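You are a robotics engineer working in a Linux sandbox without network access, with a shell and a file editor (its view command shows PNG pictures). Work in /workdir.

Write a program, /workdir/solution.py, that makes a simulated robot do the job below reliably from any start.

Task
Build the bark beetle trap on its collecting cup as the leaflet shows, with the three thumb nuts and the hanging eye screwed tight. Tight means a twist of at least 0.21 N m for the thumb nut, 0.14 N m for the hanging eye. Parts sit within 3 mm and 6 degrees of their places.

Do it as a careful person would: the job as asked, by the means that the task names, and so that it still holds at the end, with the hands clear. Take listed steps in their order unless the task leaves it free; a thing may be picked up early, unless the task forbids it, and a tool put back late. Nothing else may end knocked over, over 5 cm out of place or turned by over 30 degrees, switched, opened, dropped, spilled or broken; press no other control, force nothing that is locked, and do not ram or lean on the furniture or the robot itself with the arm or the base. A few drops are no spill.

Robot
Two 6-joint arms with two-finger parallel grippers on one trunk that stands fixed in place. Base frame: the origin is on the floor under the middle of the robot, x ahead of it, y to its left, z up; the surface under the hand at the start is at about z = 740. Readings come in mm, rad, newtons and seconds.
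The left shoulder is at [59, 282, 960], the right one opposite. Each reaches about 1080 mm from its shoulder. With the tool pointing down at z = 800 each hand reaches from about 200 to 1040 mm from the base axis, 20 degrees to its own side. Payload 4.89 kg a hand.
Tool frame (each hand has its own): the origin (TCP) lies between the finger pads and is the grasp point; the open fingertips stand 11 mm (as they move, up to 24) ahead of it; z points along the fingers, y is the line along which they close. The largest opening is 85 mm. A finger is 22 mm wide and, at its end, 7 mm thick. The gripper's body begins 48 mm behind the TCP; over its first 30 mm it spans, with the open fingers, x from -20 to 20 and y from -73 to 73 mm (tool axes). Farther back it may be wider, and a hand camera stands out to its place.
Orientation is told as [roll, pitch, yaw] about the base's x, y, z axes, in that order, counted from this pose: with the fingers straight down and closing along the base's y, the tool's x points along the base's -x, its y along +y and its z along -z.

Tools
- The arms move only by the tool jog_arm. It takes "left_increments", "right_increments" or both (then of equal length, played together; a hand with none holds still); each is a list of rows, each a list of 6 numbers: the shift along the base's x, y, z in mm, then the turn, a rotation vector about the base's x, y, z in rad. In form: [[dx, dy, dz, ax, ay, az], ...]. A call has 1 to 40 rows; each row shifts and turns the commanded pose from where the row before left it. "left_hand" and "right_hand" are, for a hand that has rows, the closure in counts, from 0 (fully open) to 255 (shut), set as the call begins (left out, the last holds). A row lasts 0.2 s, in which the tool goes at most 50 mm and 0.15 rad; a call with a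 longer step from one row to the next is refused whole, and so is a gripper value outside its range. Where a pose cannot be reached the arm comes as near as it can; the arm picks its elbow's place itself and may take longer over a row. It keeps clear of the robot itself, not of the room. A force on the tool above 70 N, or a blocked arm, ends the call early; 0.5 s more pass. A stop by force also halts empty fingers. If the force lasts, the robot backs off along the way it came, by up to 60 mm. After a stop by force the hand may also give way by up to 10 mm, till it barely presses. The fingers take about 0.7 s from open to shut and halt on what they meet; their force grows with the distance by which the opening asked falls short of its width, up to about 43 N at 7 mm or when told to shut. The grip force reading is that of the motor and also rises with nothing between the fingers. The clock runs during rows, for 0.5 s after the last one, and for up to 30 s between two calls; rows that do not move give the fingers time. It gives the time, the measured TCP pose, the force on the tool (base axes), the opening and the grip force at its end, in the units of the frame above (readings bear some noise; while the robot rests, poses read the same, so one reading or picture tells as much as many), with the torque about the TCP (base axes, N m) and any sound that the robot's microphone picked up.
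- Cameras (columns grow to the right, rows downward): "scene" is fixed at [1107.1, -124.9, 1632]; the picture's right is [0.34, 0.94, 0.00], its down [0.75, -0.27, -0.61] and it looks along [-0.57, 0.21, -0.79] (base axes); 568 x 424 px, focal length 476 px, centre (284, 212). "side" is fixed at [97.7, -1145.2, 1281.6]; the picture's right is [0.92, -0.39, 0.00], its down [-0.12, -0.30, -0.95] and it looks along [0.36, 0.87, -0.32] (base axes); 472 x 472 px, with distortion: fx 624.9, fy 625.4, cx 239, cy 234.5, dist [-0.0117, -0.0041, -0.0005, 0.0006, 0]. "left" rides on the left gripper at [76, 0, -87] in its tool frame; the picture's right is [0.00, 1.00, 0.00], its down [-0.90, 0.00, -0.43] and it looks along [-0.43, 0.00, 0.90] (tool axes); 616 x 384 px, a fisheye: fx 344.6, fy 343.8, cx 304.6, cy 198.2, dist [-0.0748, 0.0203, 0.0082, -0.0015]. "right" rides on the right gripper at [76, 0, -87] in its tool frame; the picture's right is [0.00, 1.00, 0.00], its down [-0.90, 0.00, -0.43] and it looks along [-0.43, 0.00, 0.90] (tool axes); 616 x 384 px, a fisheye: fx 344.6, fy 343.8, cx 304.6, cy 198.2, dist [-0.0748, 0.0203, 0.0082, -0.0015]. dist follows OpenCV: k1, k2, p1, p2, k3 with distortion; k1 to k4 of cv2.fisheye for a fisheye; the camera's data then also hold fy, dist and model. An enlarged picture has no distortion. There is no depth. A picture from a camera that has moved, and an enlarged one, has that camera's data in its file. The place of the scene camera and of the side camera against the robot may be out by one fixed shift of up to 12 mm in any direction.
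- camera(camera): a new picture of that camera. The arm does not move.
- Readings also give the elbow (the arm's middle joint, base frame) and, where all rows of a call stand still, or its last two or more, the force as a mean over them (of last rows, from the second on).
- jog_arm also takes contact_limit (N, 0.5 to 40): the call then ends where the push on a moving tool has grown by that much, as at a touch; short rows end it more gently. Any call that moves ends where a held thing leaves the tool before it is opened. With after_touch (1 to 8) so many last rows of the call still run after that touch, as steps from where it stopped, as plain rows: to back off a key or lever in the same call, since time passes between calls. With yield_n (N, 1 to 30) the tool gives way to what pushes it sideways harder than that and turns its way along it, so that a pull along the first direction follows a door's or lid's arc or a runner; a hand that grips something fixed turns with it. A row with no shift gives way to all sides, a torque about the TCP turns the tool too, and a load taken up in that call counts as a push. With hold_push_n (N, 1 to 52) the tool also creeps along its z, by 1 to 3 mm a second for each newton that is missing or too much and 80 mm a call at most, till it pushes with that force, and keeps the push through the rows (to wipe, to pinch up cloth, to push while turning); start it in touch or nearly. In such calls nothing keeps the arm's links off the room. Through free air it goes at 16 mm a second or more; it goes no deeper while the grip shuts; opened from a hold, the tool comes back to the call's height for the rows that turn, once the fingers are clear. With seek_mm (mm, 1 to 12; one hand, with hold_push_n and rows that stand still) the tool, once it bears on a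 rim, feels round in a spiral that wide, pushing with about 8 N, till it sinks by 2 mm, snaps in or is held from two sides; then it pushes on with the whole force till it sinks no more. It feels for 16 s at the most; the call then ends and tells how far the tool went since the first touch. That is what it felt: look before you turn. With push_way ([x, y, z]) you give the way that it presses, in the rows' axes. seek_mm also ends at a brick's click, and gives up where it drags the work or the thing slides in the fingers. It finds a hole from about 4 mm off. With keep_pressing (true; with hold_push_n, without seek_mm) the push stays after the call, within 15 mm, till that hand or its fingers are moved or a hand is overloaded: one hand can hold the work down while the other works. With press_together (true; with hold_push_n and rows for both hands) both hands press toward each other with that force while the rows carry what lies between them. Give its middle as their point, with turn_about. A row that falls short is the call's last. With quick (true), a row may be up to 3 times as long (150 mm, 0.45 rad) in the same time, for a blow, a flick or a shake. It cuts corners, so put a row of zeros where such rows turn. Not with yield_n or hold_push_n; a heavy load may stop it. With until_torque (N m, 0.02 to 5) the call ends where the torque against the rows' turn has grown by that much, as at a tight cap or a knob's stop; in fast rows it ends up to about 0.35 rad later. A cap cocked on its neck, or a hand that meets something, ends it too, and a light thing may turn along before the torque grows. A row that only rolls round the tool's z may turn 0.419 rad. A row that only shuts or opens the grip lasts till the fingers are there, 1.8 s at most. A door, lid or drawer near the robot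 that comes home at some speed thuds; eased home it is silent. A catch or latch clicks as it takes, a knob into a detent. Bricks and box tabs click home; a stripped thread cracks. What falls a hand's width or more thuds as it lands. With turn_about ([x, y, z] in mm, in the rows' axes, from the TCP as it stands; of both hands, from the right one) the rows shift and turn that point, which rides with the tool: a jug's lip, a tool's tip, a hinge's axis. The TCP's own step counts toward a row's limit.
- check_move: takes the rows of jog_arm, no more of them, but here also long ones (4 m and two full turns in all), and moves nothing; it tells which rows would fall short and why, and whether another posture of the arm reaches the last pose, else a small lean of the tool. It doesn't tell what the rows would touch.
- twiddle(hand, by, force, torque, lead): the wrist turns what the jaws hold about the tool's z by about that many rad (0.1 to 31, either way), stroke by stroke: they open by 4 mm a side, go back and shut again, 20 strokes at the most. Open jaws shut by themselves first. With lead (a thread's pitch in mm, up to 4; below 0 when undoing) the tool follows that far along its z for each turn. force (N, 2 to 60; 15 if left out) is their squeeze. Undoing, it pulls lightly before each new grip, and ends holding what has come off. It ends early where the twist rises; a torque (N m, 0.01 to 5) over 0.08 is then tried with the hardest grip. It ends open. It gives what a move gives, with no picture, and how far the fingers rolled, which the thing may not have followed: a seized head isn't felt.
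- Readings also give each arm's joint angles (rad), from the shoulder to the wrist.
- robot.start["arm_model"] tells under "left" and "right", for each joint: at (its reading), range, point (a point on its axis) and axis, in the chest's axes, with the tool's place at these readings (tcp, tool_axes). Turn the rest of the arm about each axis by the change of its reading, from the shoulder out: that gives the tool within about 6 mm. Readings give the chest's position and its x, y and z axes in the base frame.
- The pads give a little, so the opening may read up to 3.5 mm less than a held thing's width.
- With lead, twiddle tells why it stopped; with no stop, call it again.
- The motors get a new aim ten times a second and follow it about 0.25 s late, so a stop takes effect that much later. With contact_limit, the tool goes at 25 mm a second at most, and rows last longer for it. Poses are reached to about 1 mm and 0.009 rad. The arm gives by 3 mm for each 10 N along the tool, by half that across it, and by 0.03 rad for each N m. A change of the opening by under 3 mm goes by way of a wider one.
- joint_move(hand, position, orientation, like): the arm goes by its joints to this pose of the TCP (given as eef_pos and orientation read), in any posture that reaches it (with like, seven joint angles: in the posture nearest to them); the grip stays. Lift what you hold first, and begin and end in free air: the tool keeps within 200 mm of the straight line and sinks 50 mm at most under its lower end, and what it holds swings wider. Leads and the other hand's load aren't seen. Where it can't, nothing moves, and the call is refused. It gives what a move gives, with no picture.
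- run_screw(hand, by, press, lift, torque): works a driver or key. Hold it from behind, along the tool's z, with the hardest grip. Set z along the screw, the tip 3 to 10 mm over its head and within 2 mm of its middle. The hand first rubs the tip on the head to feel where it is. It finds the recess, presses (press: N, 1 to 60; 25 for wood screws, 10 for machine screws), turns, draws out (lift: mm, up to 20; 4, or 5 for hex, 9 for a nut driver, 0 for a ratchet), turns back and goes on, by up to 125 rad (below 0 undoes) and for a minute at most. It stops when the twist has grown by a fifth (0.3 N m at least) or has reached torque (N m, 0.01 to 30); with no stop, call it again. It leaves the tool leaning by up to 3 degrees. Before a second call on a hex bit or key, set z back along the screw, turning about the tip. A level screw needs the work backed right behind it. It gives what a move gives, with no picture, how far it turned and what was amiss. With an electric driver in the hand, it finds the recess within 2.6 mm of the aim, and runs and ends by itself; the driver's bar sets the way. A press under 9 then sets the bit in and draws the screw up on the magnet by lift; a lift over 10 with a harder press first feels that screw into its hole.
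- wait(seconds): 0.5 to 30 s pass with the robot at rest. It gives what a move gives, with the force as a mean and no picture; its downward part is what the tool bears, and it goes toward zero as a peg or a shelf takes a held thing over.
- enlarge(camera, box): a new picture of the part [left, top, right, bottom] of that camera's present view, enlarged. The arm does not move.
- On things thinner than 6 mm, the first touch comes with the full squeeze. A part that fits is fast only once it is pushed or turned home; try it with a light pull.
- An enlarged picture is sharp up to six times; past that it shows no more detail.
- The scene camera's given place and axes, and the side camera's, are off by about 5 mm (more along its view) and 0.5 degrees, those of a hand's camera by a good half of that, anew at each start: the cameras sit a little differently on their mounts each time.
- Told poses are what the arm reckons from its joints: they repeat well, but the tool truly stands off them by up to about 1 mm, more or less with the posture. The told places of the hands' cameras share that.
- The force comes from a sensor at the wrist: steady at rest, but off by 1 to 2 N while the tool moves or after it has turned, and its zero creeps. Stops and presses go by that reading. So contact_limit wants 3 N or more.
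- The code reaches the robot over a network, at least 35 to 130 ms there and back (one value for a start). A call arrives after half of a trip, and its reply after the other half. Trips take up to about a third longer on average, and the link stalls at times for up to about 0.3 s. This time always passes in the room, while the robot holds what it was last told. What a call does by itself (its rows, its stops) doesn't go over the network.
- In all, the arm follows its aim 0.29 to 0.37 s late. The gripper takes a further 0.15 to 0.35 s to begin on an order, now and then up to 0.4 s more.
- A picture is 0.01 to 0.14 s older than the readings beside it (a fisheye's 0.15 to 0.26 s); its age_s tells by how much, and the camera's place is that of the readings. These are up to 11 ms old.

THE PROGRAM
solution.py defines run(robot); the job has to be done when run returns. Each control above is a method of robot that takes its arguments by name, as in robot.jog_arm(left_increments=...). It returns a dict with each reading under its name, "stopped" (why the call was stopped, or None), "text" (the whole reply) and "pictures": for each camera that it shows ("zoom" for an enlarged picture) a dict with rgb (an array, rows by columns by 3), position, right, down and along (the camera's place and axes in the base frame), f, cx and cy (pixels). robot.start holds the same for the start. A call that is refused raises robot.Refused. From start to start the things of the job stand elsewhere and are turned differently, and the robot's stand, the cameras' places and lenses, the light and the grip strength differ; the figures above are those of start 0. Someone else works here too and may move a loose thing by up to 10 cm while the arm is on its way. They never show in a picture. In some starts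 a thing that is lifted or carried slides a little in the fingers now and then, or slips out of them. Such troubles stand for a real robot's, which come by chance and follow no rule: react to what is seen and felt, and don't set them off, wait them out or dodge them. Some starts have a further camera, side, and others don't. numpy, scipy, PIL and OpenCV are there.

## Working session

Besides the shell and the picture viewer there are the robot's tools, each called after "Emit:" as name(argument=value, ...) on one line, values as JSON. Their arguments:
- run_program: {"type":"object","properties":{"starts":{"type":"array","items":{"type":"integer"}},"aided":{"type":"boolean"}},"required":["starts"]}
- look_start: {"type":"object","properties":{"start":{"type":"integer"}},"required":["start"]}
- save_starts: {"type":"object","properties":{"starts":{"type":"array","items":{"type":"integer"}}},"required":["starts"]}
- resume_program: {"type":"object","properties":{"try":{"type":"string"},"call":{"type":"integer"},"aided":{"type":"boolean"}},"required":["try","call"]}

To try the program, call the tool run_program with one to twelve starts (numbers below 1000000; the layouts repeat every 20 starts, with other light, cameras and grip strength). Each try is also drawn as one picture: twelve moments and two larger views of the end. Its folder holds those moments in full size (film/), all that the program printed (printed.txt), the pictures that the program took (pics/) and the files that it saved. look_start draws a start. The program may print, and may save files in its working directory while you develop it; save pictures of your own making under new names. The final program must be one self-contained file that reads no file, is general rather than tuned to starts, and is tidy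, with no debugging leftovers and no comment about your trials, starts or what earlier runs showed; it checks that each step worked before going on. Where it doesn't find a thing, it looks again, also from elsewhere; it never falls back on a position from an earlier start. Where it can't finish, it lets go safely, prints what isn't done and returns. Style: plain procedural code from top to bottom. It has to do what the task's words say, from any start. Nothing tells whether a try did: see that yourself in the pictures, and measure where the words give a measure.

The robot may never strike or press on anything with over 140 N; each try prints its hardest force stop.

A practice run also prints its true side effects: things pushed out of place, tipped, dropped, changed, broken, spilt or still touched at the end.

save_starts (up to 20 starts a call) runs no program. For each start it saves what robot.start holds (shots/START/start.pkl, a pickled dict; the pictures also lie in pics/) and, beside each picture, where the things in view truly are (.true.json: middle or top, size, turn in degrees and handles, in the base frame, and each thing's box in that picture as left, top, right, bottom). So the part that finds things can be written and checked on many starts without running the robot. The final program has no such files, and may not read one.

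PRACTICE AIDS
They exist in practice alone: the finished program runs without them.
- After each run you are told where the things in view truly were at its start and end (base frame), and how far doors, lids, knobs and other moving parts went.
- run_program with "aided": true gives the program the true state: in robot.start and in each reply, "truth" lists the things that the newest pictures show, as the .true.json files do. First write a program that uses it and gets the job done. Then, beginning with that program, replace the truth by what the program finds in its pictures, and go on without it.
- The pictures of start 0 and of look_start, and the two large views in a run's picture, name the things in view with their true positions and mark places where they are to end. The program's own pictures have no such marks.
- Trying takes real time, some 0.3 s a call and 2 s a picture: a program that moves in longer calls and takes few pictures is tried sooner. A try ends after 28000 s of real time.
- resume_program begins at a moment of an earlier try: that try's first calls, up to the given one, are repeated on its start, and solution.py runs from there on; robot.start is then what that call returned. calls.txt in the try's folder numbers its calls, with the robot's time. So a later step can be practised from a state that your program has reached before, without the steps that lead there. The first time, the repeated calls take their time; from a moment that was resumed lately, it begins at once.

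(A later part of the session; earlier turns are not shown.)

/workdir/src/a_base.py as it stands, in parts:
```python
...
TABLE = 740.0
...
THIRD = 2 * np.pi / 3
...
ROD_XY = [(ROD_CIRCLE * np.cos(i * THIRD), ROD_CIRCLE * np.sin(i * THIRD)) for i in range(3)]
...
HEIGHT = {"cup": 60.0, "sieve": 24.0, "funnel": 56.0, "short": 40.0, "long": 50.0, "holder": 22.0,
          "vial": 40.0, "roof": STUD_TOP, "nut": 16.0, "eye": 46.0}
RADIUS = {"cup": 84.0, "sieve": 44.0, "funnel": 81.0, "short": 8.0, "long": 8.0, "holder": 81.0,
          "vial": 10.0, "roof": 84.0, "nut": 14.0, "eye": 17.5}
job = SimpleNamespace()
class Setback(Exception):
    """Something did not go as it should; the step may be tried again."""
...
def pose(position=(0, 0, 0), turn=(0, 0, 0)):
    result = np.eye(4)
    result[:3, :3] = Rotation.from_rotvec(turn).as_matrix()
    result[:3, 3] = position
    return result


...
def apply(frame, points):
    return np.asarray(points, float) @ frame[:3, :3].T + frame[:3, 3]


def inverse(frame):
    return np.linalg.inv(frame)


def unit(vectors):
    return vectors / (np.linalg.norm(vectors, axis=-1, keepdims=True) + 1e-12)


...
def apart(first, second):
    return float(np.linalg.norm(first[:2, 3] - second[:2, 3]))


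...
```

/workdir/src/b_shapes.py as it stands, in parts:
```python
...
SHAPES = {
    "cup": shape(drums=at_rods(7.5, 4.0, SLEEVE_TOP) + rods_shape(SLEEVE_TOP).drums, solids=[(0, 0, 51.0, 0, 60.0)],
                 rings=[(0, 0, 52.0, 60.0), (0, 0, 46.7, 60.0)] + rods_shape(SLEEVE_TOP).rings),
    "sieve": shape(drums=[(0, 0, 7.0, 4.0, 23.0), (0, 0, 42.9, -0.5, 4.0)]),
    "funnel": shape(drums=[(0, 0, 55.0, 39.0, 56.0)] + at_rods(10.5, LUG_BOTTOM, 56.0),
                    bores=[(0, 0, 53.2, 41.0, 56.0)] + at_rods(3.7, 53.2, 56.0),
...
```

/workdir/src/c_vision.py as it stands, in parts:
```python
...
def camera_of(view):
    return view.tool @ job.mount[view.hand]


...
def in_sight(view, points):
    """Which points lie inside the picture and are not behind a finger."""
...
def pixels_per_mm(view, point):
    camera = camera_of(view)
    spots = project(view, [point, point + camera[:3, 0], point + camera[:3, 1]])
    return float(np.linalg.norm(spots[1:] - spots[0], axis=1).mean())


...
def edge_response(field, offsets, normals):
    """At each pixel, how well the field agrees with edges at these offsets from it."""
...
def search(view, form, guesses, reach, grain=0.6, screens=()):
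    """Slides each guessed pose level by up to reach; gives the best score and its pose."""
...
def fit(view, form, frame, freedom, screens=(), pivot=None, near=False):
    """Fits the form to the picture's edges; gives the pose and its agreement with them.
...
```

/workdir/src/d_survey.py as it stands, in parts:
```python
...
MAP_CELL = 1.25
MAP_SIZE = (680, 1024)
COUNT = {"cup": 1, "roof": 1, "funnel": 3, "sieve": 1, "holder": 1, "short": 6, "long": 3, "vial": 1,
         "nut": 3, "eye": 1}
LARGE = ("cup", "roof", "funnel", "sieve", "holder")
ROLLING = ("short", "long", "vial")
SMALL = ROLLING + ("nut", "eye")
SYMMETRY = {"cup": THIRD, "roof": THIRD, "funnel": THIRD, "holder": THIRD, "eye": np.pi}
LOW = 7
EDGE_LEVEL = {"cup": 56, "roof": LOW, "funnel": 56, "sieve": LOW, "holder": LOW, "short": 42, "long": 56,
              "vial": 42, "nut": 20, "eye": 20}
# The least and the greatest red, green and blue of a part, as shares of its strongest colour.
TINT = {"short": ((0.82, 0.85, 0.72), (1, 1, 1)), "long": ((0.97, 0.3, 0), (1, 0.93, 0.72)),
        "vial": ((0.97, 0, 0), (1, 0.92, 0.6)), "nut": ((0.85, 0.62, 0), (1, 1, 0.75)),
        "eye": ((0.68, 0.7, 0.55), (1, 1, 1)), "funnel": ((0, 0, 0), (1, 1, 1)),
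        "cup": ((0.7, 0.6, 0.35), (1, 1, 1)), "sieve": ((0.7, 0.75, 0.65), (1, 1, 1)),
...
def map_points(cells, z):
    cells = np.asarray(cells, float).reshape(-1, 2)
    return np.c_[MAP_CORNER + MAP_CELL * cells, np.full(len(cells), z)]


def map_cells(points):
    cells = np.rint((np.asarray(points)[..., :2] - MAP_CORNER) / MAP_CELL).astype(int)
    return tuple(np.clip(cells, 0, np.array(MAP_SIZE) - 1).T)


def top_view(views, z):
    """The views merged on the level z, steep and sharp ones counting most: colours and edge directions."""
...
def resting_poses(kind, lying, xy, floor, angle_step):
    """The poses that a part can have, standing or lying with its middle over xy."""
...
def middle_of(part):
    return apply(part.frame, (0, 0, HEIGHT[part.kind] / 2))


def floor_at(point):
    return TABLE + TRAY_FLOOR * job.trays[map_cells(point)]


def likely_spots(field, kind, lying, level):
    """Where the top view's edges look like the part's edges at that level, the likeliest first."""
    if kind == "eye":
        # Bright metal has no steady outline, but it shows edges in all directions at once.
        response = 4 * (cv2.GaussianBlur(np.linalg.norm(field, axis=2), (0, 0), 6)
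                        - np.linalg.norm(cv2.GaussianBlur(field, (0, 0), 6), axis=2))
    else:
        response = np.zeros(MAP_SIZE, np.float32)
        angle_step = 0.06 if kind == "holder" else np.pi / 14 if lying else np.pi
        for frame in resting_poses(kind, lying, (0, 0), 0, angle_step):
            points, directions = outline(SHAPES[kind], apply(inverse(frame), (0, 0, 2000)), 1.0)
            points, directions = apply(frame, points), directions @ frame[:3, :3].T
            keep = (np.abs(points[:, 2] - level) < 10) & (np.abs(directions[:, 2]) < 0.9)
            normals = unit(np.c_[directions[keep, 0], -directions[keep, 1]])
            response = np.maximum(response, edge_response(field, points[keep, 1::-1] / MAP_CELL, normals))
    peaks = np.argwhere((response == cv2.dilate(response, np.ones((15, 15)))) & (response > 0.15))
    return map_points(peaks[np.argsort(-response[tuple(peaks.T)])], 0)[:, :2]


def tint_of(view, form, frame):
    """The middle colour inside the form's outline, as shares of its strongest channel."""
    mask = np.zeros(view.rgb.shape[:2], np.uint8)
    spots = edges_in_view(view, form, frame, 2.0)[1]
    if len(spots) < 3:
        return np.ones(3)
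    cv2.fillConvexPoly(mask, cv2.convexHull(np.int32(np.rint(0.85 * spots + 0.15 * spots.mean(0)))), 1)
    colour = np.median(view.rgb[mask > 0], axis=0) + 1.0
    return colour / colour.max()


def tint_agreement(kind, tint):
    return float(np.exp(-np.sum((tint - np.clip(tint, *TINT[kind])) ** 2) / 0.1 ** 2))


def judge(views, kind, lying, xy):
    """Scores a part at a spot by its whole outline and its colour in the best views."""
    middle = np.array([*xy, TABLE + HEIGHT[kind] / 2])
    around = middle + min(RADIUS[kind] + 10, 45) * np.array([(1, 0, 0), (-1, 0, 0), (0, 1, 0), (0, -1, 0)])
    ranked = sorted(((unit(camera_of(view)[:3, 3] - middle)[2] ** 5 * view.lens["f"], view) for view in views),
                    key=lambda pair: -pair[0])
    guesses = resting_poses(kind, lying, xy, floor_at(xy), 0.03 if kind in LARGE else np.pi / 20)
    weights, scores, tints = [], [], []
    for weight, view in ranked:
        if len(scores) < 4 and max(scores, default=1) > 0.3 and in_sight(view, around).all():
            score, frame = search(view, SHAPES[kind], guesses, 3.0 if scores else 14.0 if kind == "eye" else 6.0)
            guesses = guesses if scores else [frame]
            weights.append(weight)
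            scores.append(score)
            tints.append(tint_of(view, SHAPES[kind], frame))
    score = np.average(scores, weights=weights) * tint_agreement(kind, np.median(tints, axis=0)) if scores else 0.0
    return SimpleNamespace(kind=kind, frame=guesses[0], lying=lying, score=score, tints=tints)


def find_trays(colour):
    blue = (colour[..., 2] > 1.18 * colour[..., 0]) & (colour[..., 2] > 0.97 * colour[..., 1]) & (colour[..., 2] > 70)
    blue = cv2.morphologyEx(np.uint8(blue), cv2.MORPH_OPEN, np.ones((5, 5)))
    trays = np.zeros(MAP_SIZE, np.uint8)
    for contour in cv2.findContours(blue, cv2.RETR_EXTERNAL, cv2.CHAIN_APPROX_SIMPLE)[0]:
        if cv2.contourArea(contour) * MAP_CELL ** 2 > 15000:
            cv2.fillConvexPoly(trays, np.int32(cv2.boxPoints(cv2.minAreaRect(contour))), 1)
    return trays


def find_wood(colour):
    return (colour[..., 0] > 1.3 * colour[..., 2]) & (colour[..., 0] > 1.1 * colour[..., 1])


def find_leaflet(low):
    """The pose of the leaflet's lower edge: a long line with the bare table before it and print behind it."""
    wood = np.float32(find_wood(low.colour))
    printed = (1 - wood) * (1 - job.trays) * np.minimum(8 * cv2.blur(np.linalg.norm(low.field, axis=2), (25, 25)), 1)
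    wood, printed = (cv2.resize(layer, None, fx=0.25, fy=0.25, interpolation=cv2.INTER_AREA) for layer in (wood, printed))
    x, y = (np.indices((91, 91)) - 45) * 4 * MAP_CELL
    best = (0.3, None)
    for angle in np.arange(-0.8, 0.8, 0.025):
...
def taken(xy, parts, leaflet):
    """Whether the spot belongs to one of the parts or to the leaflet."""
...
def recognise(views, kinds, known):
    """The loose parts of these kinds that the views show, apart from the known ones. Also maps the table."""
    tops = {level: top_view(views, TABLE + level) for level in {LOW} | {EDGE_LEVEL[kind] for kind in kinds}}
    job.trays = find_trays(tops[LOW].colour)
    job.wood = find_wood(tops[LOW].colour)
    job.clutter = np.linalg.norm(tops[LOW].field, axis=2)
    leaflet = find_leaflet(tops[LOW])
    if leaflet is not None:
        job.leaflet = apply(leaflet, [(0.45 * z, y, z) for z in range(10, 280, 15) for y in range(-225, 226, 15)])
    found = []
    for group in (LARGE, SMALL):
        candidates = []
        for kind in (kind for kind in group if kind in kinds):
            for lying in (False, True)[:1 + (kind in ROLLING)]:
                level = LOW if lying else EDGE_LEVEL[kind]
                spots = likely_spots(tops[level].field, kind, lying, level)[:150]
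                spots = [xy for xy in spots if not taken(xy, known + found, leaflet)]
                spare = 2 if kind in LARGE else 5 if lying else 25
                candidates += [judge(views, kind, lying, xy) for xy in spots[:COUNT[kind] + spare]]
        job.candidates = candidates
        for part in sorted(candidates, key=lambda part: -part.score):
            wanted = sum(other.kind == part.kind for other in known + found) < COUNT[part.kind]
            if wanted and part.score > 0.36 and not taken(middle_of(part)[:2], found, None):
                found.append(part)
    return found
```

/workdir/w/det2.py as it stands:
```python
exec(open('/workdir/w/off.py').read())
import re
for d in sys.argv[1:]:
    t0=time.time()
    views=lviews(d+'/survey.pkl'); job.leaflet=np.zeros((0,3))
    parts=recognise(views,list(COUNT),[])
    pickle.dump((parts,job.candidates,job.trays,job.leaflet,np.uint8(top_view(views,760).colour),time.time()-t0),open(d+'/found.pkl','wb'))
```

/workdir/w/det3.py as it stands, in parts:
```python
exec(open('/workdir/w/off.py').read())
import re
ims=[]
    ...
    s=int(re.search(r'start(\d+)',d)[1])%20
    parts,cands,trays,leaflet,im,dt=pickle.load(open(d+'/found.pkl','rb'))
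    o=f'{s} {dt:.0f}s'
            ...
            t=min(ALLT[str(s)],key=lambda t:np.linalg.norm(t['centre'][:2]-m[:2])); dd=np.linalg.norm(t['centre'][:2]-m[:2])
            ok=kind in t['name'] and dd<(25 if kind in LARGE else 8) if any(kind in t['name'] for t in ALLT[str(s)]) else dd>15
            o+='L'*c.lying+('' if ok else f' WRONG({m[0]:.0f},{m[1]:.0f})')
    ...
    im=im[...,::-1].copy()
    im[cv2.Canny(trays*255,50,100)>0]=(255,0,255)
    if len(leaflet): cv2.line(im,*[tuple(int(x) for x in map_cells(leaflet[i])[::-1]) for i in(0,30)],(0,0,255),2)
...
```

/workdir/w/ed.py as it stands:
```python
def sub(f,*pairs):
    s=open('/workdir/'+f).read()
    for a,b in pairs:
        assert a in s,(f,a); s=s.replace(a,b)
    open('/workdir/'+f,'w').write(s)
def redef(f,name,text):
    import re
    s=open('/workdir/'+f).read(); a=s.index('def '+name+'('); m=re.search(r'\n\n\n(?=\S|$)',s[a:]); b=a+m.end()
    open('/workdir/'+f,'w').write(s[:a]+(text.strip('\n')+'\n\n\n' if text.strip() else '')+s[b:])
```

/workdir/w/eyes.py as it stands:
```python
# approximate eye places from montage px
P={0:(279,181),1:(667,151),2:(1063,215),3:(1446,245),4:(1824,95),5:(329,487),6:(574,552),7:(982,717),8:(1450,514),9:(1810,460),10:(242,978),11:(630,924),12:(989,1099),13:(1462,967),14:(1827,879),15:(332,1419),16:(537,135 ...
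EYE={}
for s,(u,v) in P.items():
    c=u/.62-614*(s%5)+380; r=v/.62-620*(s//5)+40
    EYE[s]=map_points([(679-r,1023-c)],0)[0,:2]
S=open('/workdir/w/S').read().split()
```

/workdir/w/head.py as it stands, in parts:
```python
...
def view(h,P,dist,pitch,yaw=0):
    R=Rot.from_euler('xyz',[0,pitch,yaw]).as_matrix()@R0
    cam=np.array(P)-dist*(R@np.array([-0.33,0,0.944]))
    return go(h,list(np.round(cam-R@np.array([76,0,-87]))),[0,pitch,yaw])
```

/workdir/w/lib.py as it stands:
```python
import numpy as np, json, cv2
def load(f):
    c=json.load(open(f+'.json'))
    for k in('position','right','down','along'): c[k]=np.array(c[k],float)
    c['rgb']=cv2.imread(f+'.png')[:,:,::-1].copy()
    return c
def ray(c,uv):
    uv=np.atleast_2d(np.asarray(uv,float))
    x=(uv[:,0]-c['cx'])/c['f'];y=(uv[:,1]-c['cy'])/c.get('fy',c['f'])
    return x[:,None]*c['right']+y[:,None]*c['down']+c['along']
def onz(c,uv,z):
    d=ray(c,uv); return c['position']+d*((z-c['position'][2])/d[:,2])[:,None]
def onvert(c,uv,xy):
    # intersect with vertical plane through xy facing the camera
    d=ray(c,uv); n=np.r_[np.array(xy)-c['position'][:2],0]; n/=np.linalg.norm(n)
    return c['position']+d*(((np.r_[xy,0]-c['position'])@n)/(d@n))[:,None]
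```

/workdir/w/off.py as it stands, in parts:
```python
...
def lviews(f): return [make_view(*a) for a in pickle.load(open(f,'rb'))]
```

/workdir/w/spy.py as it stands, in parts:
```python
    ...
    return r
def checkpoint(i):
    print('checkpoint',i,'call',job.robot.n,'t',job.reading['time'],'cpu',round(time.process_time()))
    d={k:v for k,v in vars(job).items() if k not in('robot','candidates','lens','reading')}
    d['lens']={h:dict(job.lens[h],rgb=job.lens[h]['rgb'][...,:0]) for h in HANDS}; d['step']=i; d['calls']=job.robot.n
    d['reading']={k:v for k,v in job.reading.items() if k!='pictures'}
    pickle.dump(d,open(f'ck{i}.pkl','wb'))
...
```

```bash
cd /workdir; python3 - <<'EOF'
import sys; sys.path.insert(0,'w')
from ed import *
sub('src/d_survey.py',
('''def likely_spots(field, kind, lying, level):
    """Where the top view's edges look like the part's edges at that level, the likeliest first."""
    if kind == "eye":
        # Bright metal has no steady outline, but it shows edges in all directions at once.
        response = 4 * (cv2.GaussianBlur(np.linalg.norm(field, axis=2), (0, 0), 6)
                        - np.linalg.norm(cv2.GaussianBlur(field, (0, 0), 6), axis=2))
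''','''def likely_spots(top, kind, lying, level):
    """Where the top view looks like the part at that level, the likeliest spot first."""
    if kind == "eye":
        # Bright metal has no steady outline in merged views, but it shows as a small grey patch.
        grey = np.float32(np.exp(-(np.ptp(np.log(top.colour + 8) + (-0.05, 0, 0.05), axis=2) / 0.35) ** 2))
        grey = cv2.morphologyEx(grey, cv2.MORPH_OPEN, np.ones((7, 7)))
        response = cv2.GaussianBlur(cv2.morphologyEx(grey, cv2.MORPH_TOPHAT, np.ones((31, 31))), (0, 0), 5)
'''),
('edge_response(field, points[keep','edge_response(top.field, points[keep'),
('likely_spots(tops[level].field,','likely_spots(tops[level],'),
('''    colour = np.median(view.rgb[mask > 0], axis=0) + 1.0
''','''    colours = view.rgb[mask > 0].astype(float)
    merit = np.where(colours.max(1) < 248, colours.max(1), -colours.sum(1))
    colour = np.median(colours[merit >= np.median(merit)], axis=0) + 1.0
'''),
('"""The middle colour inside the form\'s outline, as shares of its strongest channel."""','"""The colour of the well-lit pixels inside the form\'s outline, as shares of its strongest channel."""'))
EOF
cat > w/t.py <<'EOF'
exec(open('/workdir/w/off.py').read()); exec(open('/workdir/w/eyes.py').read())
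for s in map(int,sys.argv[1:]):
    d=S[s]; views=lviews(d+'/survey.pkl')
    parts,cands,trays,leaflet,im,dt=pickle.load(open(d+'/found.pkl','rb'))
    lf=pose(leaflet[15],(0,0,np.arctan2(*(leaflet[30]-leaflet[0])[1::-1])-np.pi/2))@pose((-4,0,-10))
    others=[p for p in parts if p.kind!='eye']; job.trays=trays
    D=(cv2.distanceTransform(trays,2,5)-cv2.distanceTransform(1-trays,2,5))*1.25
    sp=[xy for xy in likely_spots(SimpleNamespace(colour=np.float32(im)),'eye',False,20) if not taken(xy,others,lf)][:30]
    R=[]
    for xy in sp:
        m=np.array([*xy,763.]); V=[v for v in views if in_sight(v,m+22*np.array([(1,0,0),(-1,0,0),(0,1,0),(0,-1,0)])).all()]
        if not V: continue
        v=max(V,key=lambda v:pixels_per_mm(v,m))
        sc,f=search(v,SHAPES['eye'],resting_poses('eye',False,xy,floor_at(xy),np.pi/20),9)
        if sc<.25: continue
        f,ag=fit(v,SHAPES['eye'],f,(1,1,2,.01,.01,.1),near=True)
        R.append((sc,ag,np.linalg.norm(f[:2,3]-EYE[s])<12,D[map_cells(f[:2,3])],tint_of(v,SHAPES['eye'],f),v.lens['f']))
    R.sort(key=lambda r:-r[0]*r[1])
    o=f'{s} '+' '.join(f"{'*'*int(r[2])}{r[0]:.2f}/{r[1]:.2f}{'w'*(r[5]<500)}({r[3]:.0f},{r[4][2]/r[4][0]:.2f})" for r in R[:5])
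    for k in('short','long','vial','nut','cup'):
        T=np.array([np.median(judge(views,k,p.lying,middle_of(p)[:2]).tints,axis=0) for p in parts if p.kind==k]); o+=f' {k[0]}{T[:,1].min():.2f}-{T[:,1].max():.2f},{T[:,2].min():.2f}-{T[:,2].max():.2f}'
    print(o.replace('0.','.'),flush=True)
EOF
export OMP_NUM_THREADS=1 OPENBLAS_NUM_THREADS=1; (python3 w/t.py $(seq 0 9) & python3 w/t.py $(seq 10 19); wait) | sort -n
```

```text
0 *.44/.41(-37,1.01) .34/.44(6,.98) .37/.31(2,.87) .29/.40(-6,.63) .35/.32(14,1.79) s.97-1.00,.89-.97 l.58-.65,.26-.43 v.38-.38,.31-.31 n.79-.81,.25-.27 c.94-.94,1.00-1.00
1 .46/.56(-5,.69) .45/.49w(-231,.96) .43/.45(-4,.71) *.61/.31(-22,1.04) .27/.40w(-319,.68) s.97-1.00,.91-.98 l.56-.66,.26-.37 v.35-.35,.28-.28 n.73-.74,.22-.23 c.91-.91,.83-.83
2 *.74/.53(-34,.96) .52/.51(-4,.59) .32/.35w(4,.97) .31/.36w(2,.97) .29/.34w(-50,.54) s.91-.99,.77-.97 l.53-.60,.31-.38 v.51-.51,.38-.38 n.75-.79,.24-.27 c.92-.92,.91-.91
3 *.67/.69(15,1.03) .34/.41w(-183,.67) .39/.32w(-239,.95) .34/.34(19,1.64) .27/.30w(-146,.95) s.95-.97,.86-.89 l.50-.57,.22-.30 v.32-.32,.29-.29 n.72-.73,.20-.21 c.91-.91,.99-.99
4 *.58/.55(-28,1.05) .39/.60(-2,.73) .33/.36(-2,1.16) .31/.31(-2,1.15) .28/.31w(-157,.77) s.94-.99,.83-1.00 l.70-.72,.46-.50 v.42-.42,.39-.39 n.83-.92,.29-.41 c.86-.86,.67-.67
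5 *.53/.51(-40,.91) .39/.34w(-123,.82) .30/.36w(-236,.80) .27/.31(-78,.78) .29/.25(23,1.50) s.95-1.00,.85-.95 l.51-.60,.27-.30 v.34-.34,.28-.28 n.76-.78,.24-.25 c.90-.90,.84-.84
6 *.55/.53(-40,.86) .45/.46(-2,1.33) .46/.39(-1,1.32) .52/.30w(-111,.92) .47/.29(-5,.55) s.87-1.00,.69-.97 l.51-.68,.26-.51 v.56-.56,.50-.50 n.75-.76,.24-.25 c.91-.91,.81-.81
7 *.66/.64(-15,1.03) .59/.45w(-122,.88) .45/.45(-112,.95) .40/.45(-6,.62) .34/.36(16,1.49) s.99-1.00,.93-.99 l.56-.66,.30-.38 v.30-.30,.25-.25 n.76-.78,.23-.25 c1.00-1.00,.92-.92
8 *.54/.50(-19,.83) .41/.58(-106,.87) .49/.43w(-124,.81) .37/.40w(-226,.78) .32/.35w(-105,.84) s.87-.98,.74-1.00 l.49-.89,.20-.73 v.42-.42,.25-.25 n.73-.75,.22-.25 c.89-.89,.76-.76
9 .57/.66(-5,.61) *.47/.46(-16,.96) .46/.45(4,1.22) .46/.40(4,1.21) .38/.38(-79,.87) s.90-1.00,.75-.99 l.58-.71,.29-.48 v.46-.46,.41-.41 n.77-.97,.26-.59 c.85-.85,.68-.68
10 *.63/.56(96,1.15) .52/.59(-6,.59) .47/.54w(-212,.86) .49/.44(4,1.12) .36/.38w(-222,.63) s.85-.99,.66-1.00 l.54-.58,.24-.30 v.64-.64,.48-.48 n.70-.79,.25-.27 c.97-.97,.83-.83
11 *.61/.50(-9,.99) .37/.46w(-315,.70) .44/.26w(-231,.85) .31/.31w(-106,.86) .26/.29w(-94,.86) s.91-1.00,.79-.99 l.56-.65,.28-.41 v.49-.49,.32-.32 n.76-.77,.24-.26 c.90-.90,.80-.80
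12 *.56/.64(-15,1.02) .45/.38w(-225,.80) .25/.45(-47,.84) .34/.33w(-167,.68) .27/.39(5,.91) s.94-1.00,.82-.93 l.49-.54,.20-.33 v.27-.27,.23-.23 n.76-.78,.24-.27 c.91-.91,.99-.99
13 *.56/.57(-12,.95) .50/.41w(-109,.90) .39/.48w(-216,.88) .31/.41(-31,.78) .28/.43(-31,.73) s.88-1.00,.73-.97 l.50-.54,.19-.28 v.36-.36,.28-.28 n.73-.75,.22-.24 c.94-.94,.93-.93
14 *.56/.52(-31,.85) .49/.44(1,1.30) .45/.36(1,1.41) .41/.39(-1,1.31) .42/.38(1,1.27) s.87-1.00,.73-.99 l.52-.61,.24-.42 v.42-.42,.27-.27 n.75-.76,.23-.25 c.96-.96,.90-.90
15 *.60/.66(-41,.94) .26/.49(-49,.87) .31/.39w(-130,.73) .45/.27w(-181,.87) .31/.34(16,1.53) s.95-.96,.81-.84 l.49-.53,.17-.22 v.46-.46,.24-.24 n.75-.77,.23-.25 c.94-.94,.96-.96
16 .49/.47w(-112,.99) .45/.46w(-193,1.01) *.49/.36(-32,1.10) .35/.37(-119,.73) .36/.34(-4,1.01) s.97-1.00,.97-1.00 l.69-.73,.42-.53 v.35-.35,.31-.31 n.81-.85,.27-.31 c.87-.87,.85-.85
17 *.69/.58(-34,.94) .60/.40w(-116,.84) .30/.39(-68,.69) .29/.40w(-92,.85) .26/.37(-54,.75) s.92-1.00,.79-.99 l.56-.73,.27-.48 v.28-.28,.22-.22 n.73-.76,.16-.25 c.90-.90,.74-.74
18 *.46/.53(-25,.87) .56/.40w(-140,.88) .26/.44(-72,.76) .33/.22(-2,.48) s.89-.97,.75-.94 l.51-.59,.24-.44 v.27-.27,.20-.20 n.72-.73,.23-.26 c.89-.89,.77-.77
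19 *.55/.64(16,.94) .54/.47w(-128,.97) .46/.40(-4,.63) .30/.41w(-132,.96) .28/.36(-75,.82) s.94-1.00,.84-.97 l.58-.65,.33-.49 v.35-.35,.30-.30 n.77-.80,.26-.30 c.93-.93,1.00-1.00
```

```bash
cd /workdir; grep -E "checkpoint" runs/017_start0/printed.txt | tr '\n' ';' | sed 's/checkpoint//g'; echo; grep -v "^  fit\|^back" runs/020_start0/printed.txt | sed 's/the commanded pose is now the measured one//; s/, / /g' | cut -c1-110 | head -130
```

```text
 1 call 72 t 151.9 cpu 1; 2 call 91 t 205.5 cpu 17; 3 call 112 t 262.8 cpu 37; 4 call 132 t 313.7 cpu 53; 5 call 152 t 361.0 cpu 65; 6 call 172 t 406.6 cpu 72; 7 call 193 t 448.9 cpu 76; 8 call 213 t 487.3 cpu 80; 9 call 233 t 523.9 cpu 83; 10 call 253 t 565.3 cpu 85; 11 call 273 t 607.5 cpu 88; 12 call 292 t 643.4 cpu 90; 13 call 312 t 677.6 cpu 93; 14 call 332 t 712.9 cpu 95; 15 call 354 t 754.2 cpu 98; 16 call 373 t 789.1 cpu 100; 100 call 389 t 817.2 cpu 102;
03:55:48
touch 820.9 z 245.8 roll 0.04 [0.4 -0.9 -0.2] 0.0 27.6 stopped in row 15 (right hand): the force on the tool c
fwd 823.6 z 245.5 roll 2.75 [1.5 -4.3 0.8] -0.05 27.6 
   seen [ 70.62   0.49 245.15] 0.91 03:57:42
fwd 835.4 z 244.2 roll 2.74 [-1.3 -6.6 -0.4] -0.16 27.6 
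fwd 845.8 z 245.0 roll 2.74 [-0.3 -7.3 0.4] -0.15 27.2 
fwd 855.0 z 245.0 roll 0.61 [-0.8 -3.2 -1.4] -0.11 26.0 stopped in row 17 (right hand): the held thing left th
open 857.3 z 244.5 roll 0.59 [-1.1 -2.5 0.3] -0.1 39.6 
   seen [ 74.93  -1.01 243.2 ] 0.87 04:06:23
shut 858.9 z 244.5 roll 0.59 [-0.4 -1.3 0.6] -0.09 26.0 
step 859.9 z 244.5 roll 0.63 [-1.2 -2.3 0.3] -0.06 26.0 
step 860.9 z 244.5 roll 0.68 [-1.8 -2.4 0.1] -0.06 26.0 
step 861.9 z 244.5 roll 0.71 [0.1 -2.7 0.7] -0.06 26.0 
step 862.9 z 244.6 roll 0.75 [-0.3 -3.0 0.3] -0.07 26.0 
step 863.8 z 244.5 roll 0.79 [-1.1 -2.6 0.4] -0.07 25.6 
step 864.8 z 244.9 roll 0.83 [0.2 -1.4 1.8] -0.06 26.0 
step 865.8 z 244.6 roll 0.87 [0.4 -2.1 1.4] -0.07 25.6 
step 866.8 z 244.8 roll 0.91 [0.5 -1.6 0.8] -0.07 25.6 
step 867.8 z 244.7 roll 0.95 [-0.1 -3.8 1.5] -0.08 25.6 
step 868.8 z 244.7 roll 0.99 [0.4 -1.6 1.0] -0.08 25.6 
open 870.1 z 244.5 roll 1.0 [-1.1 -3.5 1.2] -0.12 40.0 
   seen [ 75.25  -2.35 243.55] 0.87 04:09:22
  off [-0.6  -0.18 -0.3   0.36  0.53 12.87]
touch 901.7 z 245.4 roll -0.45 [0.2 1.4 0.3] 0.0 26.0 stopped in row 15 (right hand): the force on the tool ch
fwd 904.7 z 244.9 roll 2.74 [-1.4 -3.3 -1.9] -0.09 26.0 
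   seen [-35.46  60.95 244.92] 0.92 04:12:13
fwd 915.2 z 244.0 roll 2.75 [-0.5 -5.1 0.5] -0.14 26.0 
fwd 926.1 z 243.1 roll 2.74 [-3.0 -4.4 -0.6] -0.12 26.0 
fwd 936.5 z 242.0 roll 2.74 [-2.0 -4.0 -0.9] -0.15 26.0 
   seen [-35.36  61.34 242.24] 0.9 04:17:05
fwd 947.3 z 241.1 roll 2.74 [-2.9 -4.7 0.6] -0.14 26.0 
fwd 958.2 z 240.6 roll 2.75 [-2.7 -3.0 0.8] -0.13 26.0 
fwd 968.7 z 239.7 roll 2.74 [-2.4 -5.2 -1.9] -0.15 26.0 
   seen [-35.47  61.98 239.83] 0.9 04:20:40
fwd 976.2 z 239.1 roll -1.19 [0.3 -0.8 0.7] -0.02 26.8 stopped in row 9 (right hand): the torque grew by the a
open 977.4 z 239.0 roll -1.2 [-0.7 -0.7 0.6] -0.01 40.4 
   seen [-35.17  61.54 239.92] 0.86 04:21:09
shut 979.2 z 239.1 roll -1.2 [-0.8 -1.1 0.7] 0.0 26.8 
step 980.2 z 239.1 roll -1.17 [-0.4 -0.4 0.8] 0.14 26.8 
step 981.2 z 239.1 roll -1.13 [-1.4 -1.4 0.0] 0.18 26.8 
step 982.2 z 239.1 roll -1.09 [-0.6 -1.0 0.1] 0.21 26.8 
step 983.1 z 239.1 roll -1.05 [-0.7 -0.8 0.3] 0.22 26.8 
step 984.1 z 239.1 roll -1.01 [-0.8 -1.2 0.7] 0.24 26.8 
step 985.1 z 239.1 roll -0.97 [-0.9 -1.6 -0.2] 0.28 26.8 
step 986.1 z 239.1 roll -0.93 [-1.1 -1.0 -0.4] 0.28 26.8 
step 987.2 z 239.1 roll -0.89 [-0.9 -1.0 0.1] 0.36 26.8 
step 988.2 z 239.1 roll -0.85 [-0.1 -1.5 0.9] 0.38 26.8 
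step 989.2 z 239.1 roll -0.81 [1.2 -1.0 0.8] 0.2 26.8 
open 990.6 z 239.1 roll -0.8 [-0.6 -1.1 -0.5] -0.02 40.8 
   seen [-34.35  61.63 239.79] 0.87 04:22:35
  off [ 0.44  0.43  0.06 -3.96  4.89  3.47]
touch 1020.0 z 254.9 roll -0.1 [-0.3 -0.1 -2.0] 0.01 27.6 stopped in row 8 (right hand): the force on the tool
fwd 1022.8 z 255.0 roll 2.75 [-1.7 -3.8 -0.1] -0.12 27.6 
   seen [-34.51 -60.37 246.  ] 0.9 04:23:22
fwd 1033.5 z 254.5 roll 2.75 [-1.7 -6.7 0.2] -0.18 25.6 
fwd 1043.9 z 254.0 roll 2.75 [-1.6 -5.5 2.8] -0.16 25.6 
fwd 1054.5 z 253.8 roll 2.75 [-0.8 -5.7 3.8] -0.16 24.8 
   seen [-34.74 -60.22 244.75] 0.89 04:24:49
fwd 1065.3 z 251.8 roll 2.75 [-3.1 -5.5 3.0] -0.15 25.2 
fwd 1075.7 z 251.5 roll 2.75 [-1.4 -6.4 0.9] -0.17 24.8 
fwd 1086.4 z 249.4 roll 2.74 [-2.0 -6.6 -2.3] -0.14 26.0 
   seen [-34.55 -60.66 242.41] 0.92 04:26:55
fwd 1097.0 z 250.4 roll 2.75 [-1.6 -6.7 2.9] -0.16 25.2 
fwd 1108.4 z 247.3 roll 2.74 [-2.6 -5.4 -2.4] -0.17 28.1 
fwd 1118.7 z 248.9 roll 2.75 [-1.0 -4.7 3.3] -0.16 25.2 
   seen [-34.64 -61.09 240.07] 0.9 04:29:48
fwd 1129.8 z 248.7 roll 2.75 [-0.7 -5.5 3.6] -0.15 25.6 
fwd 1135.9 z 246.3 roll -2.52 [0.5 0.0 0.4] -0.14 26.8 stopped in row 4 (right hand): the torque grew by the a
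open 1138.0 z 245.2 roll -2.54 [0.6 -0.8 -0.6] 0.01 40.8 
   seen [-36.   -60.42 239.97] 0.9 04:31:16
shut 1139.7 z 245.2 roll -2.54 [-0.1 0.2 0.5] 0.0 26.8 
step 1140.6 z 245.2 roll -2.5 [-0.3 0.6 0.2] -0.08 26.4 
step 1141.6 z 245.3 roll -2.46 [0.1 0.3 0.3] -0.01 26.0 
step 1142.6 z 245.3 roll -2.43 [0.0 -0.1 -0.6] 0.24 26.0 
step 1143.6 z 245.3 roll -2.39 [0.9 0.7 -0.3] 0.25 26.0 
step 1144.6 z 245.3 roll -2.35 [0.2 -0.4 -0.3] 0.26 26.0 
step 1145.6 z 245.3 roll -2.31 [-1.8 2.0 -0.7] 0.31 26.0 
step 1146.5 z 245.3 roll -2.27 [-2.7 1.9 0.0] 0.31 26.0 
step 1147.5 z 245.3 roll -2.23 [-1.7 1.8 -0.1] 0.35 26.0 
step 1148.5 z 245.3 roll -2.19 [-2.1 1.6 1.0] 0.34 26.0 
step 1149.5 z 245.5 roll -2.15 [-2.0 2.5 -0.1] 0.24 26.0 
open 1150.9 z 245.4 roll -2.14 [0.4 0.8 -0.2] 0.0 40.0 
   seen [-33.46 -58.56 245.62] 0.61 04:33:03
touch 1192.1 z 274.8 roll 0.02 [-2.7 -0.1 -0.9] 0.01 8.0 stopped in row 10 (right hand): the force on the tool
fwd 1194.9 z 274.5 roll 2.75 [-1.3 -3.5 -1.4] -0.08 8.0 
   seen [ -0.16  -1.06 271.77] 0.75 04:34:52
fwd 1203.0 z 274.4 roll 2.75 [-3.4 -5.8 0.7] -0.1 8.0 
fwd 1210.8 z 274.9 roll 2.75 [-3.6 -2.3 3.6] -0.1 8.0 
fwd 1219.4 z 274.0 roll 2.75 [-3.4 -3.3 3.3] -0.09 8.0 
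   seen [ -1.93  -0.96 270.6 ] 0.73 04:37:20
fwd 1227.6 z 273.8 roll 2.75 [-4.2 -3.3 3.2] -0.08 8.0 
fwd 1236.7 z 273.3 roll 2.75 [-4.4 -4.1 2.8] -0.06 8.0 
fwd 1243.2 z 272.0 roll -0.11 [0.9 -1.1 -0.3] -0.12 8.0 stopped in row 4 (right hand): the torque grew by the 
open 1244.8 z 271.9 roll -0.14 [0.5 -0.8 -0.9] -0.02 52.4 
   seen [ -1.87  -1.11 269.1 ] 0.82 04:39:38
shut 1246.8 z 272.1 roll -0.14 [3.0 -1.3 -0.3] -0.05 8.0 
step 1247.8 z 272.0 roll -0.11 [2.6 -1.2 0.7] 0.12 8.0 
step 1248.8 z 272.1 roll -0.07 [2.0 -1.4 0.7] 0.16 8.0 
step 1249.7 z 272.0 roll -0.03 [3.1 -1.2 0.4] 0.18 8.0 
step 1250.7 z 272.1 roll 0.02 [1.1 -3.6 -0.2] 0.03 8.0 
step 1251.7 z 272.2 roll 0.05 [0.1 -3.0 0.0] 0.2 8.0 
step 1252.7 z 272.2 roll 0.09 [-0.8 -2.1 -0.1] 0.11 8.0 
step 1253.7 z 272.1 roll 0.13 [-0.6 1.9 0.1] 0.19 8.0 
step 1254.7 z 272.0 roll 0.17 [2.1 -0.9 -0.2] 0.21 8.0 
step 1255.6 z 272.2 roll 0.21 [-0.7 -2.7 -0.6] 0.21 8.0 
step 1256.6 z 272.2 roll 0.25 [-1.2 0.7 -0.3] 0.2 8.0 
open 1258.4 z 272.3 roll 0.26 [0.0 -0.4 0.1] -0.03 52.4 
   seen [ -3.97   0.42 269.57] 0.83 04:41:25
```

```bash
cd /workdir; grep -E "_put |down|off|opening|tilt" runs/017_start0/printed.txt | grep -E "_put|tilt|down" | sed 's/  */ /g' | cut -c1-110 | awk '/tilt/{printf "%s ",$1} /down/{printf "%s ",$2} /_put/{print}' ; grep -E "measure_rods|measure_hold|locate" runs/017_start0/printed.txt | awk '{split($1,a,"_"); k=a[3] a[4]; s[k]=s[k]" "$2} END{for(k in s) print k,s[k]}'; grep mount runs/012_start0/printed.txt
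python3 - <<'EOF'
import sys; sys.path.insert(0,'w')
from ed import *
s=open('src/d_survey.py').read()
a=s.index('def judge(')
s=s[:a]+'''def judge(views, kind, lying, xy):
    """Scores a part at a spot by its whole outline and its colour in the best views."""
    middle = np.array([*xy, TABLE + HEIGHT[kind] / 2])
    around = middle + min(RADIUS[kind] + 8, 45) * np.array([(1, 0, 0), (-1, 0, 0), (0, 1, 0), (0, -1, 0)])
    ranked = sorted(((unit(camera_of(view)[:3, 3] - middle)[2] ** 5 * view.lens["f"] ** 2, view) for view in views),
                    key=lambda pair: -pair[0])
    guesses = resting_poses(kind, lying, xy, floor_at(xy), 0.04 if kind in LARGE else np.pi / 20)
    weights, scores, tints = [], [], []
    for weight, view in ranked[:14]:
        if len(scores) < 3 and max(scores, default=1) > 0.3 and in_sight(view, around).all():
            score, frame = search(view, SHAPES[kind], guesses, 3.0 if scores else 9.0 if kind == "eye" else 6.0)
            guesses = guesses if scores else [frame]
            weights.append(weight)
            scores.append(score)
            tints.append(tint_of(view, SHAPES[kind], frame))
    part = SimpleNamespace(kind=kind, frame=guesses[0], lying=lying, score=0.0)
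    if scores and (kind in LARGE or not job.rims[map_cells(middle_of(part))]):
        doubts = sum(other.kind == kind and apart(other.frame, part.frame) < 15 for other in job.not_there)
        tint = np.average(tints, axis=0, weights=weights)
        part.score = np.average(scores, weights=weights) * tint_agreement(kind, tint) * 0.8 ** doubts
    return part


def largest_patches(mask, least_area):
    mask = cv2.morphologyEx(np.uint8(mask), cv2.MORPH_OPEN, np.ones((5, 5)))
    contours = cv2.findContours(mask, cv2.RETR_EXTERNAL, cv2.CHAIN_APPROX_SIMPLE)[0]
    return [contour for contour in contours if cv2.contourArea(contour) * MAP_CELL ** 2 > least_area]


def filled(polygon):
    return cv2.fillPoly(np.zeros(MAP_SIZE, np.uint8), [np.int32(polygon)], 1) > 0


def grown(mask, distance):
    return cv2.distanceTransform(np.uint8(~mask), cv2.DIST_L2, 5) * MAP_CELL <= distance


def find_trays(colour):
    blue = (colour[..., 2] - colour[..., 0]) * (colour[..., 2] > 1.15 * colour[..., 0]) * (colour[..., 2] > 0.97 * colour[..., 1])
    trays = np.zeros(MAP_SIZE, bool)
    for patch in map(filled, largest_patches(blue > 15, 15000)):
        pieces = largest_patches(patch & (blue > 0.5 * np.percentile(blue[patch], 95)), 1500)
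        if pieces:
            trays |= filled(cv2.boxPoints(cv2.minAreaRect(np.vstack(pieces))))
    return trays


def find_leaflet(wood, clutter):
    """The pose of the leaflet's lower edge: a long line with the bare table before it and print behind it."""
    printed = (~wood & ~job.trays) * np.minimum(8 * cv2.blur(clutter, (25, 25)), 1)
    wood, printed = (cv2.resize(np.float32(layer), None, fx=0.25, fy=0.25, interpolation=cv2.INTER_AREA)
                     for layer in (wood, printed))
    x, y = (np.indices((91, 91)) - 45) * 4 * MAP_CELL
    best = (0.3, None)
    for angle in np.arange(-0.8, 0.8, 0.025):
        ahead, aside = x * np.cos(angle) + y * np.sin(angle), y * np.cos(angle) - x * np.sin(angle)
        before, behind = (np.float32((abs(aside) < 205) & (abs(ahead - at) < abs(at))) for at in (-8, 15))
        response = cv2.filter2D(wood, -1, before / before.sum()) * cv2.filter2D(printed, -1, behind / behind.sum())
        if response.max() > best[0]:
            cell = np.array(np.unravel_index(response.argmax(), response.shape)) * 4 + 1.5
            best = (response.max(), pose(map_points(cell, TABLE)[0], (0, 0, angle)))
    return best[1]


def map_table(views):
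    """Maps the table, its bare spots, the trays and the leaflet."""
    top = top_view(views, TABLE + LOW)
    clutter = np.linalg.norm(top.field, axis=2)
    warmth = np.log((top.colour[..., 0] + 3) / (top.colour[..., 2] + 3)) * (top.colour[..., 0] > 1.1 * top.colour[..., 1])
    wood = warmth > 0.6 * np.percentile(warmth, 92)
    job.trays = find_trays(top.colour)
    job.rims = grown(job.trays, 6) & grown(~job.trays, 6)
    patches = largest_patches(wood | grown(job.trays, 6), 50000)
    if not patches:
        raise Setback("the table cannot be made out")
    job.table = filled(cv2.convexHull(np.vstack(patches)))
    job.bare = ~grown(~(job.table & (wood | job.trays)) | job.rims | (clutter > 0.3), 18)
    job.leaflet = find_leaflet(wood, clutter)
    job.fixtures = map_points(np.argwhere(job.trays & grown(~job.trays, MAP_CELL))[::3], TABLE + 12)
    if job.leaflet is not None:
        sheet = [(0.45 * z, y, z) for z in range(10, 280, 15) for y in range(-225, 226, 15)]
        job.fixtures = np.vstack([job.fixtures, apply(job.leaflet, sheet)])


def taken(xy):
    """Whether the spot is off the table, or belongs to the leaflet or to a known part."""
    if job.leaflet is not None:
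        ahead, aside, _ = apply(inverse(job.leaflet), (*xy, TABLE))
        if ahead > 0 and abs(aside) < 215 + ahead / 2:
            return True
    for part in job.parts + job.fitted:
        if np.abs(part.frame[:2, 3] - xy).max() < 90:
            core = {"cup": 60, "funnel": 45, "holder": 20, "roof": 84, "sieve": 44}.get(part.kind, RADIUS[part.kind] + 7)
            discs = [(0, 0, share * HEIGHT[part.kind], core) for share in (0.2, 0.5, 0.8)]
            if SYMMETRY.get(part.kind) == THIRD:
                discs += [(share * x, share * y, 0, 14) for x, y in ROD_XY for share in (0.4, 0.6, 0.8, 1)]
            discs = np.array(discs)
            if (np.linalg.norm(apply(part.frame, discs[:, :3])[:, :2] - xy, axis=1) < discs[:, 3]).any():
                return True
    return not job.table[map_cells(xy)]


def missing(kinds):
    return [kind for kind in kinds if sum(part.kind == kind for part in job.parts + job.fitted) < COUNT[kind]]


def recognise(views, kinds):
    """Adds the missing parts of these kinds that the views show to the known ones."""
    tops = {level: top_view(views, TABLE + level) for level in {LOW} | {EDGE_LEVEL[kind] for kind in missing(kinds)}}
    for group in (LARGE[:1], LARGE[1:], SMALL[:-1], SMALL[-1:]):
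        candidates = []
        for kind in missing(kind for kind in group if kind in kinds):
            for lying in (False, True)[:1 + (kind in ROLLING)]:
                level = LOW if lying else EDGE_LEVEL[kind]
                spots = [xy for xy in likely_spots(tops[level], kind, lying, level)[:200] if not taken(xy)]
                spare = 4 if kind in LARGE or lying else 20
                candidates += [judge(views, kind, lying, xy) for xy in spots[:COUNT[kind] + spare]]
        for part in sorted(candidates, key=lambda part: -part.score):
            if part.score > 0.33 and missing([part.kind]) and not taken(middle_of(part)[:2]):
                job.parts.append(part)
                job.cup = part if part.kind == "cup" else job.cup


'''
s=s.replace('''"short": ((0.82, 0.85, 0.72), (1, 1, 1)), "long": ((0.97, 0.3, 0), (1, 0.93, 0.72)),''','''"short": ((0.8, 0.83, 0.66), (1, 1, 1)), "long": ((0.97, 0.42, 0), (1, 0.8, 0.58)),''')
s=s.replace('''"eye": ((0.68, 0.7, 0.55), (1, 1, 1))''','''"eye": ((0.78, 0.8, 0.76), (1, 1, 1))''')
open('src/d_survey.py','w').write(s)
s=open('w/det2.py').read()
open('w/det2.py','w').write('''exec(open('/workdir/w/off.py').read())
_j=judge
def judge(*a):
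    C.append(_j(*a)); return C[-1]
for d in sys.argv[1:]:
    t0=time.time(); C=[]
    views=lviews(d+'/survey.pkl'); job.parts=[]; job.fitted=[]; job.not_there=[]; job.cup=None
    map_table(views); recognise(views,list(COUNT))
    pickle.dump((vars(job),C,np.uint8(top_view(views,760).colour),time.time()-t0),open(d+'/found.pkl','wb'))
import resource; print(resource.getrusage(0).ru_maxrss)
''')
sub('w/det3.py',("parts,cands,trays,leaflet,im,dt=pickle.load(open(d+'/found.pkl','rb'))","J,cands,im,dt=pickle.load(open(d+'/found.pkl','rb')); vars(job).update(J); parts=job.parts"),
("import re","import re; exec(open('/workdir/w/eyes.py').read())"),
("else dd>15","else dd>15 if kind!='eye' else np.linalg.norm(m[:2]-EYE[s])<10"),
("im[cv2.Canny(trays*255,50,100)>0]=(255,0,255)","im[cv2.Canny(np.uint8(job.trays)*255,50,100)>0]=(255,0,255); im[cv2.Canny(np.uint8(job.table)*255,50,100)>0]=(255,255,0); im[cv2.Canny(np.uint8(job.bare)*255,50,100)>0]=(0,255,0); leaflet=job.fixtures[-18*31:]"))
EOF
S=($(cat w/S)); export OMP_NUM_THREADS=1 OPENBLAS_NUM_THREADS=1; python3 -m cProfile -s cumtime w/det2.py ${S[0]} | head -32 | cut -c1-120
```

```text
funnel True  fit091_005_put 0.73 [ 0.11 -0.05 -1.85 -3.23 -0.2 -1.8 ]
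True  fit112_010_put 0.86 [-0.1 -0.23 -0.02 -0.51 -2.7 -0. ]
True  fit132_015_put 0.87 [ 0.22 -0.02 0.06 -0.01 -1.69 -0. ]
True  fit152_020_put 0.87 [-0.32 0.27 0.22 0.11 -0.94 -0. ]
funnel True  fit172_025_put 0.73 [ 0.01 0.11 -0.63 -4.27 1.44 -5.35]
short True  fit193_030_put 0.88 [-1.06 -0.32 -0.46 -3.27 1.78 0. ]
short True  fit213_035_put 0.88 [-0.27 0.07 0.08 -2.63 2.95 0. ]
short True  fit233_040_put 0.87 [-0.47 -0.73 0.59 -4.31 0.98 -0. ]
funnel True  fit253_045_put 0.73 [-0.37 -0.03 -0.2 -0.86 2.11 -0.05]
holder True  fit273_050_put 0.68 [ 0.31 0.14 -0.11 -3.14 3.17 -2.74]
vial True  fit292_055_put 0.77 [ -1.07 -0.4 3.44 14.27 -13.29 -0.03]
long True  fit312_060_put 0.90 [ 0.16 -0.49 -0.5 -2.99 0.26 -0. ]
long True  fit332_065_put 0.90 [-0.18 -0.14 0.26 -2.43 1.74 0. ]
long True  fit354_070_put 0.92 [-0.25 -0.18 0.01 -5.18 2.57 0. ]
roof True  fit373_075_put 0.64 [-0.59 0.32 -1.7 -1.92 4.32 5.19]
nut measurerods  0.70 0.72 0.50 0.88 0.56 0.85 0.65 0.87 0.68 0.63 0.54 0.83 0.58 0.84 0.58 0.86 0.60 0.61 0.48 0.37 0.53 0.59 0.53 0.85 0.53 0.85 0.56 0.87 0.47 0.00 0.41 0.86
locate  0.82 0.95 0.87 0.88 0.82 0.89 0.95 0.96 0.82 0.69 0.90 0.99 0.98 0.98 0.69 0.97
measurehold  0.76 0.92 0.90 0.90 0.77 0.85 0.91 0.96 0.78 0.75 0.82 0.90 0.90 0.84 0.52 0.90
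mount [-0.04  1.99 -2.47  3.19  0.56 -0.  ] cup [575.94 101.9  740.     2.51   1.83  86.86]
mount [-1.79 -1.84  0.63  0.23  1.48  0.  ] cup [577.24 101.53 740.     1.62  -0.87  85.94]
309984
         7189421 function calls (7173237 primitive calls) in 56.060 seconds

   Ordered by: cumulative time

   ncalls  tottime  percall  cumtime  percall filename:lineno(function)
    512/1    0.021    0.000   56.061   56.061 {built-in method builtins.exec}
        1    0.008    0.008   56.061   56.061 det2.py:1(<module>)
        1    0.002    0.002   53.375   53.375 <string>:631(recognise)
      163    0.001    0.000   44.758    0.275 det2.py:3(judge)
      163    0.014    0.000   44.757    0.275 <string>:525(judge)
      309    2.667    0.009   43.326    0.140 <string>:305(search)
     2355    0.063    0.000   34.319    0.015 <string>:295(edge_response)
     2562    0.272    0.000   34.020    0.013 {built-in method builtins.sum}
     4838   33.997    0.007   33.997    0.007 {filter2D}
     7065    0.028    0.000   33.748    0.005 <string>:302(<genexpr>)
     2579    0.100    0.000    7.696    0.003 <string>:257(edges_in_view)
       13    0.091    0.007    6.168    0.474 <string>:488(likely_spots)
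     2664    1.040    0.000    5.793    0.002 <string>:178(outline)
   157338    5.093    0.000    5.093    0.000 {method 'reduce' of 'numpy.ufunc' objects}
        6    0.275    0.046    3.891    0.648 <string>:449(top_view)
    84326    0.746    0.000    3.339    0.000 _linalg.py:2623(norm)
     3795    0.446    0.000    3.080    0.001 <string>:241(in_sight)
      167    0.291    0.002    2.069    0.012 <string>:281(direction_field)
       71    0.003    0.000    1.754    0.025 __init__.py:1(<module>)
    26515    0.020    0.000    1.652    0.000 {method 'sum' of 'numpy.ndarray' objects}
    26515    0.013    0.000    1.633    0.000 _methods.py:49(_sum)
    70123    1.175    0.000    1.614    0.000 _index_tricks_impl.py:344(__getitem__)
    15907    0.046    0.000    1.597    0.000 <string>:237(project)
    23340    0.029    0.000    1.407    0.000 fromnumeric.py:968(sort)
     2664    0.657    0.000    1.397    0.001 <string>:146(hidden_by)
    23343    1.340    0.000    1.340    0.000 {method 'sort' of 'numpy.ndarray' objects}
```

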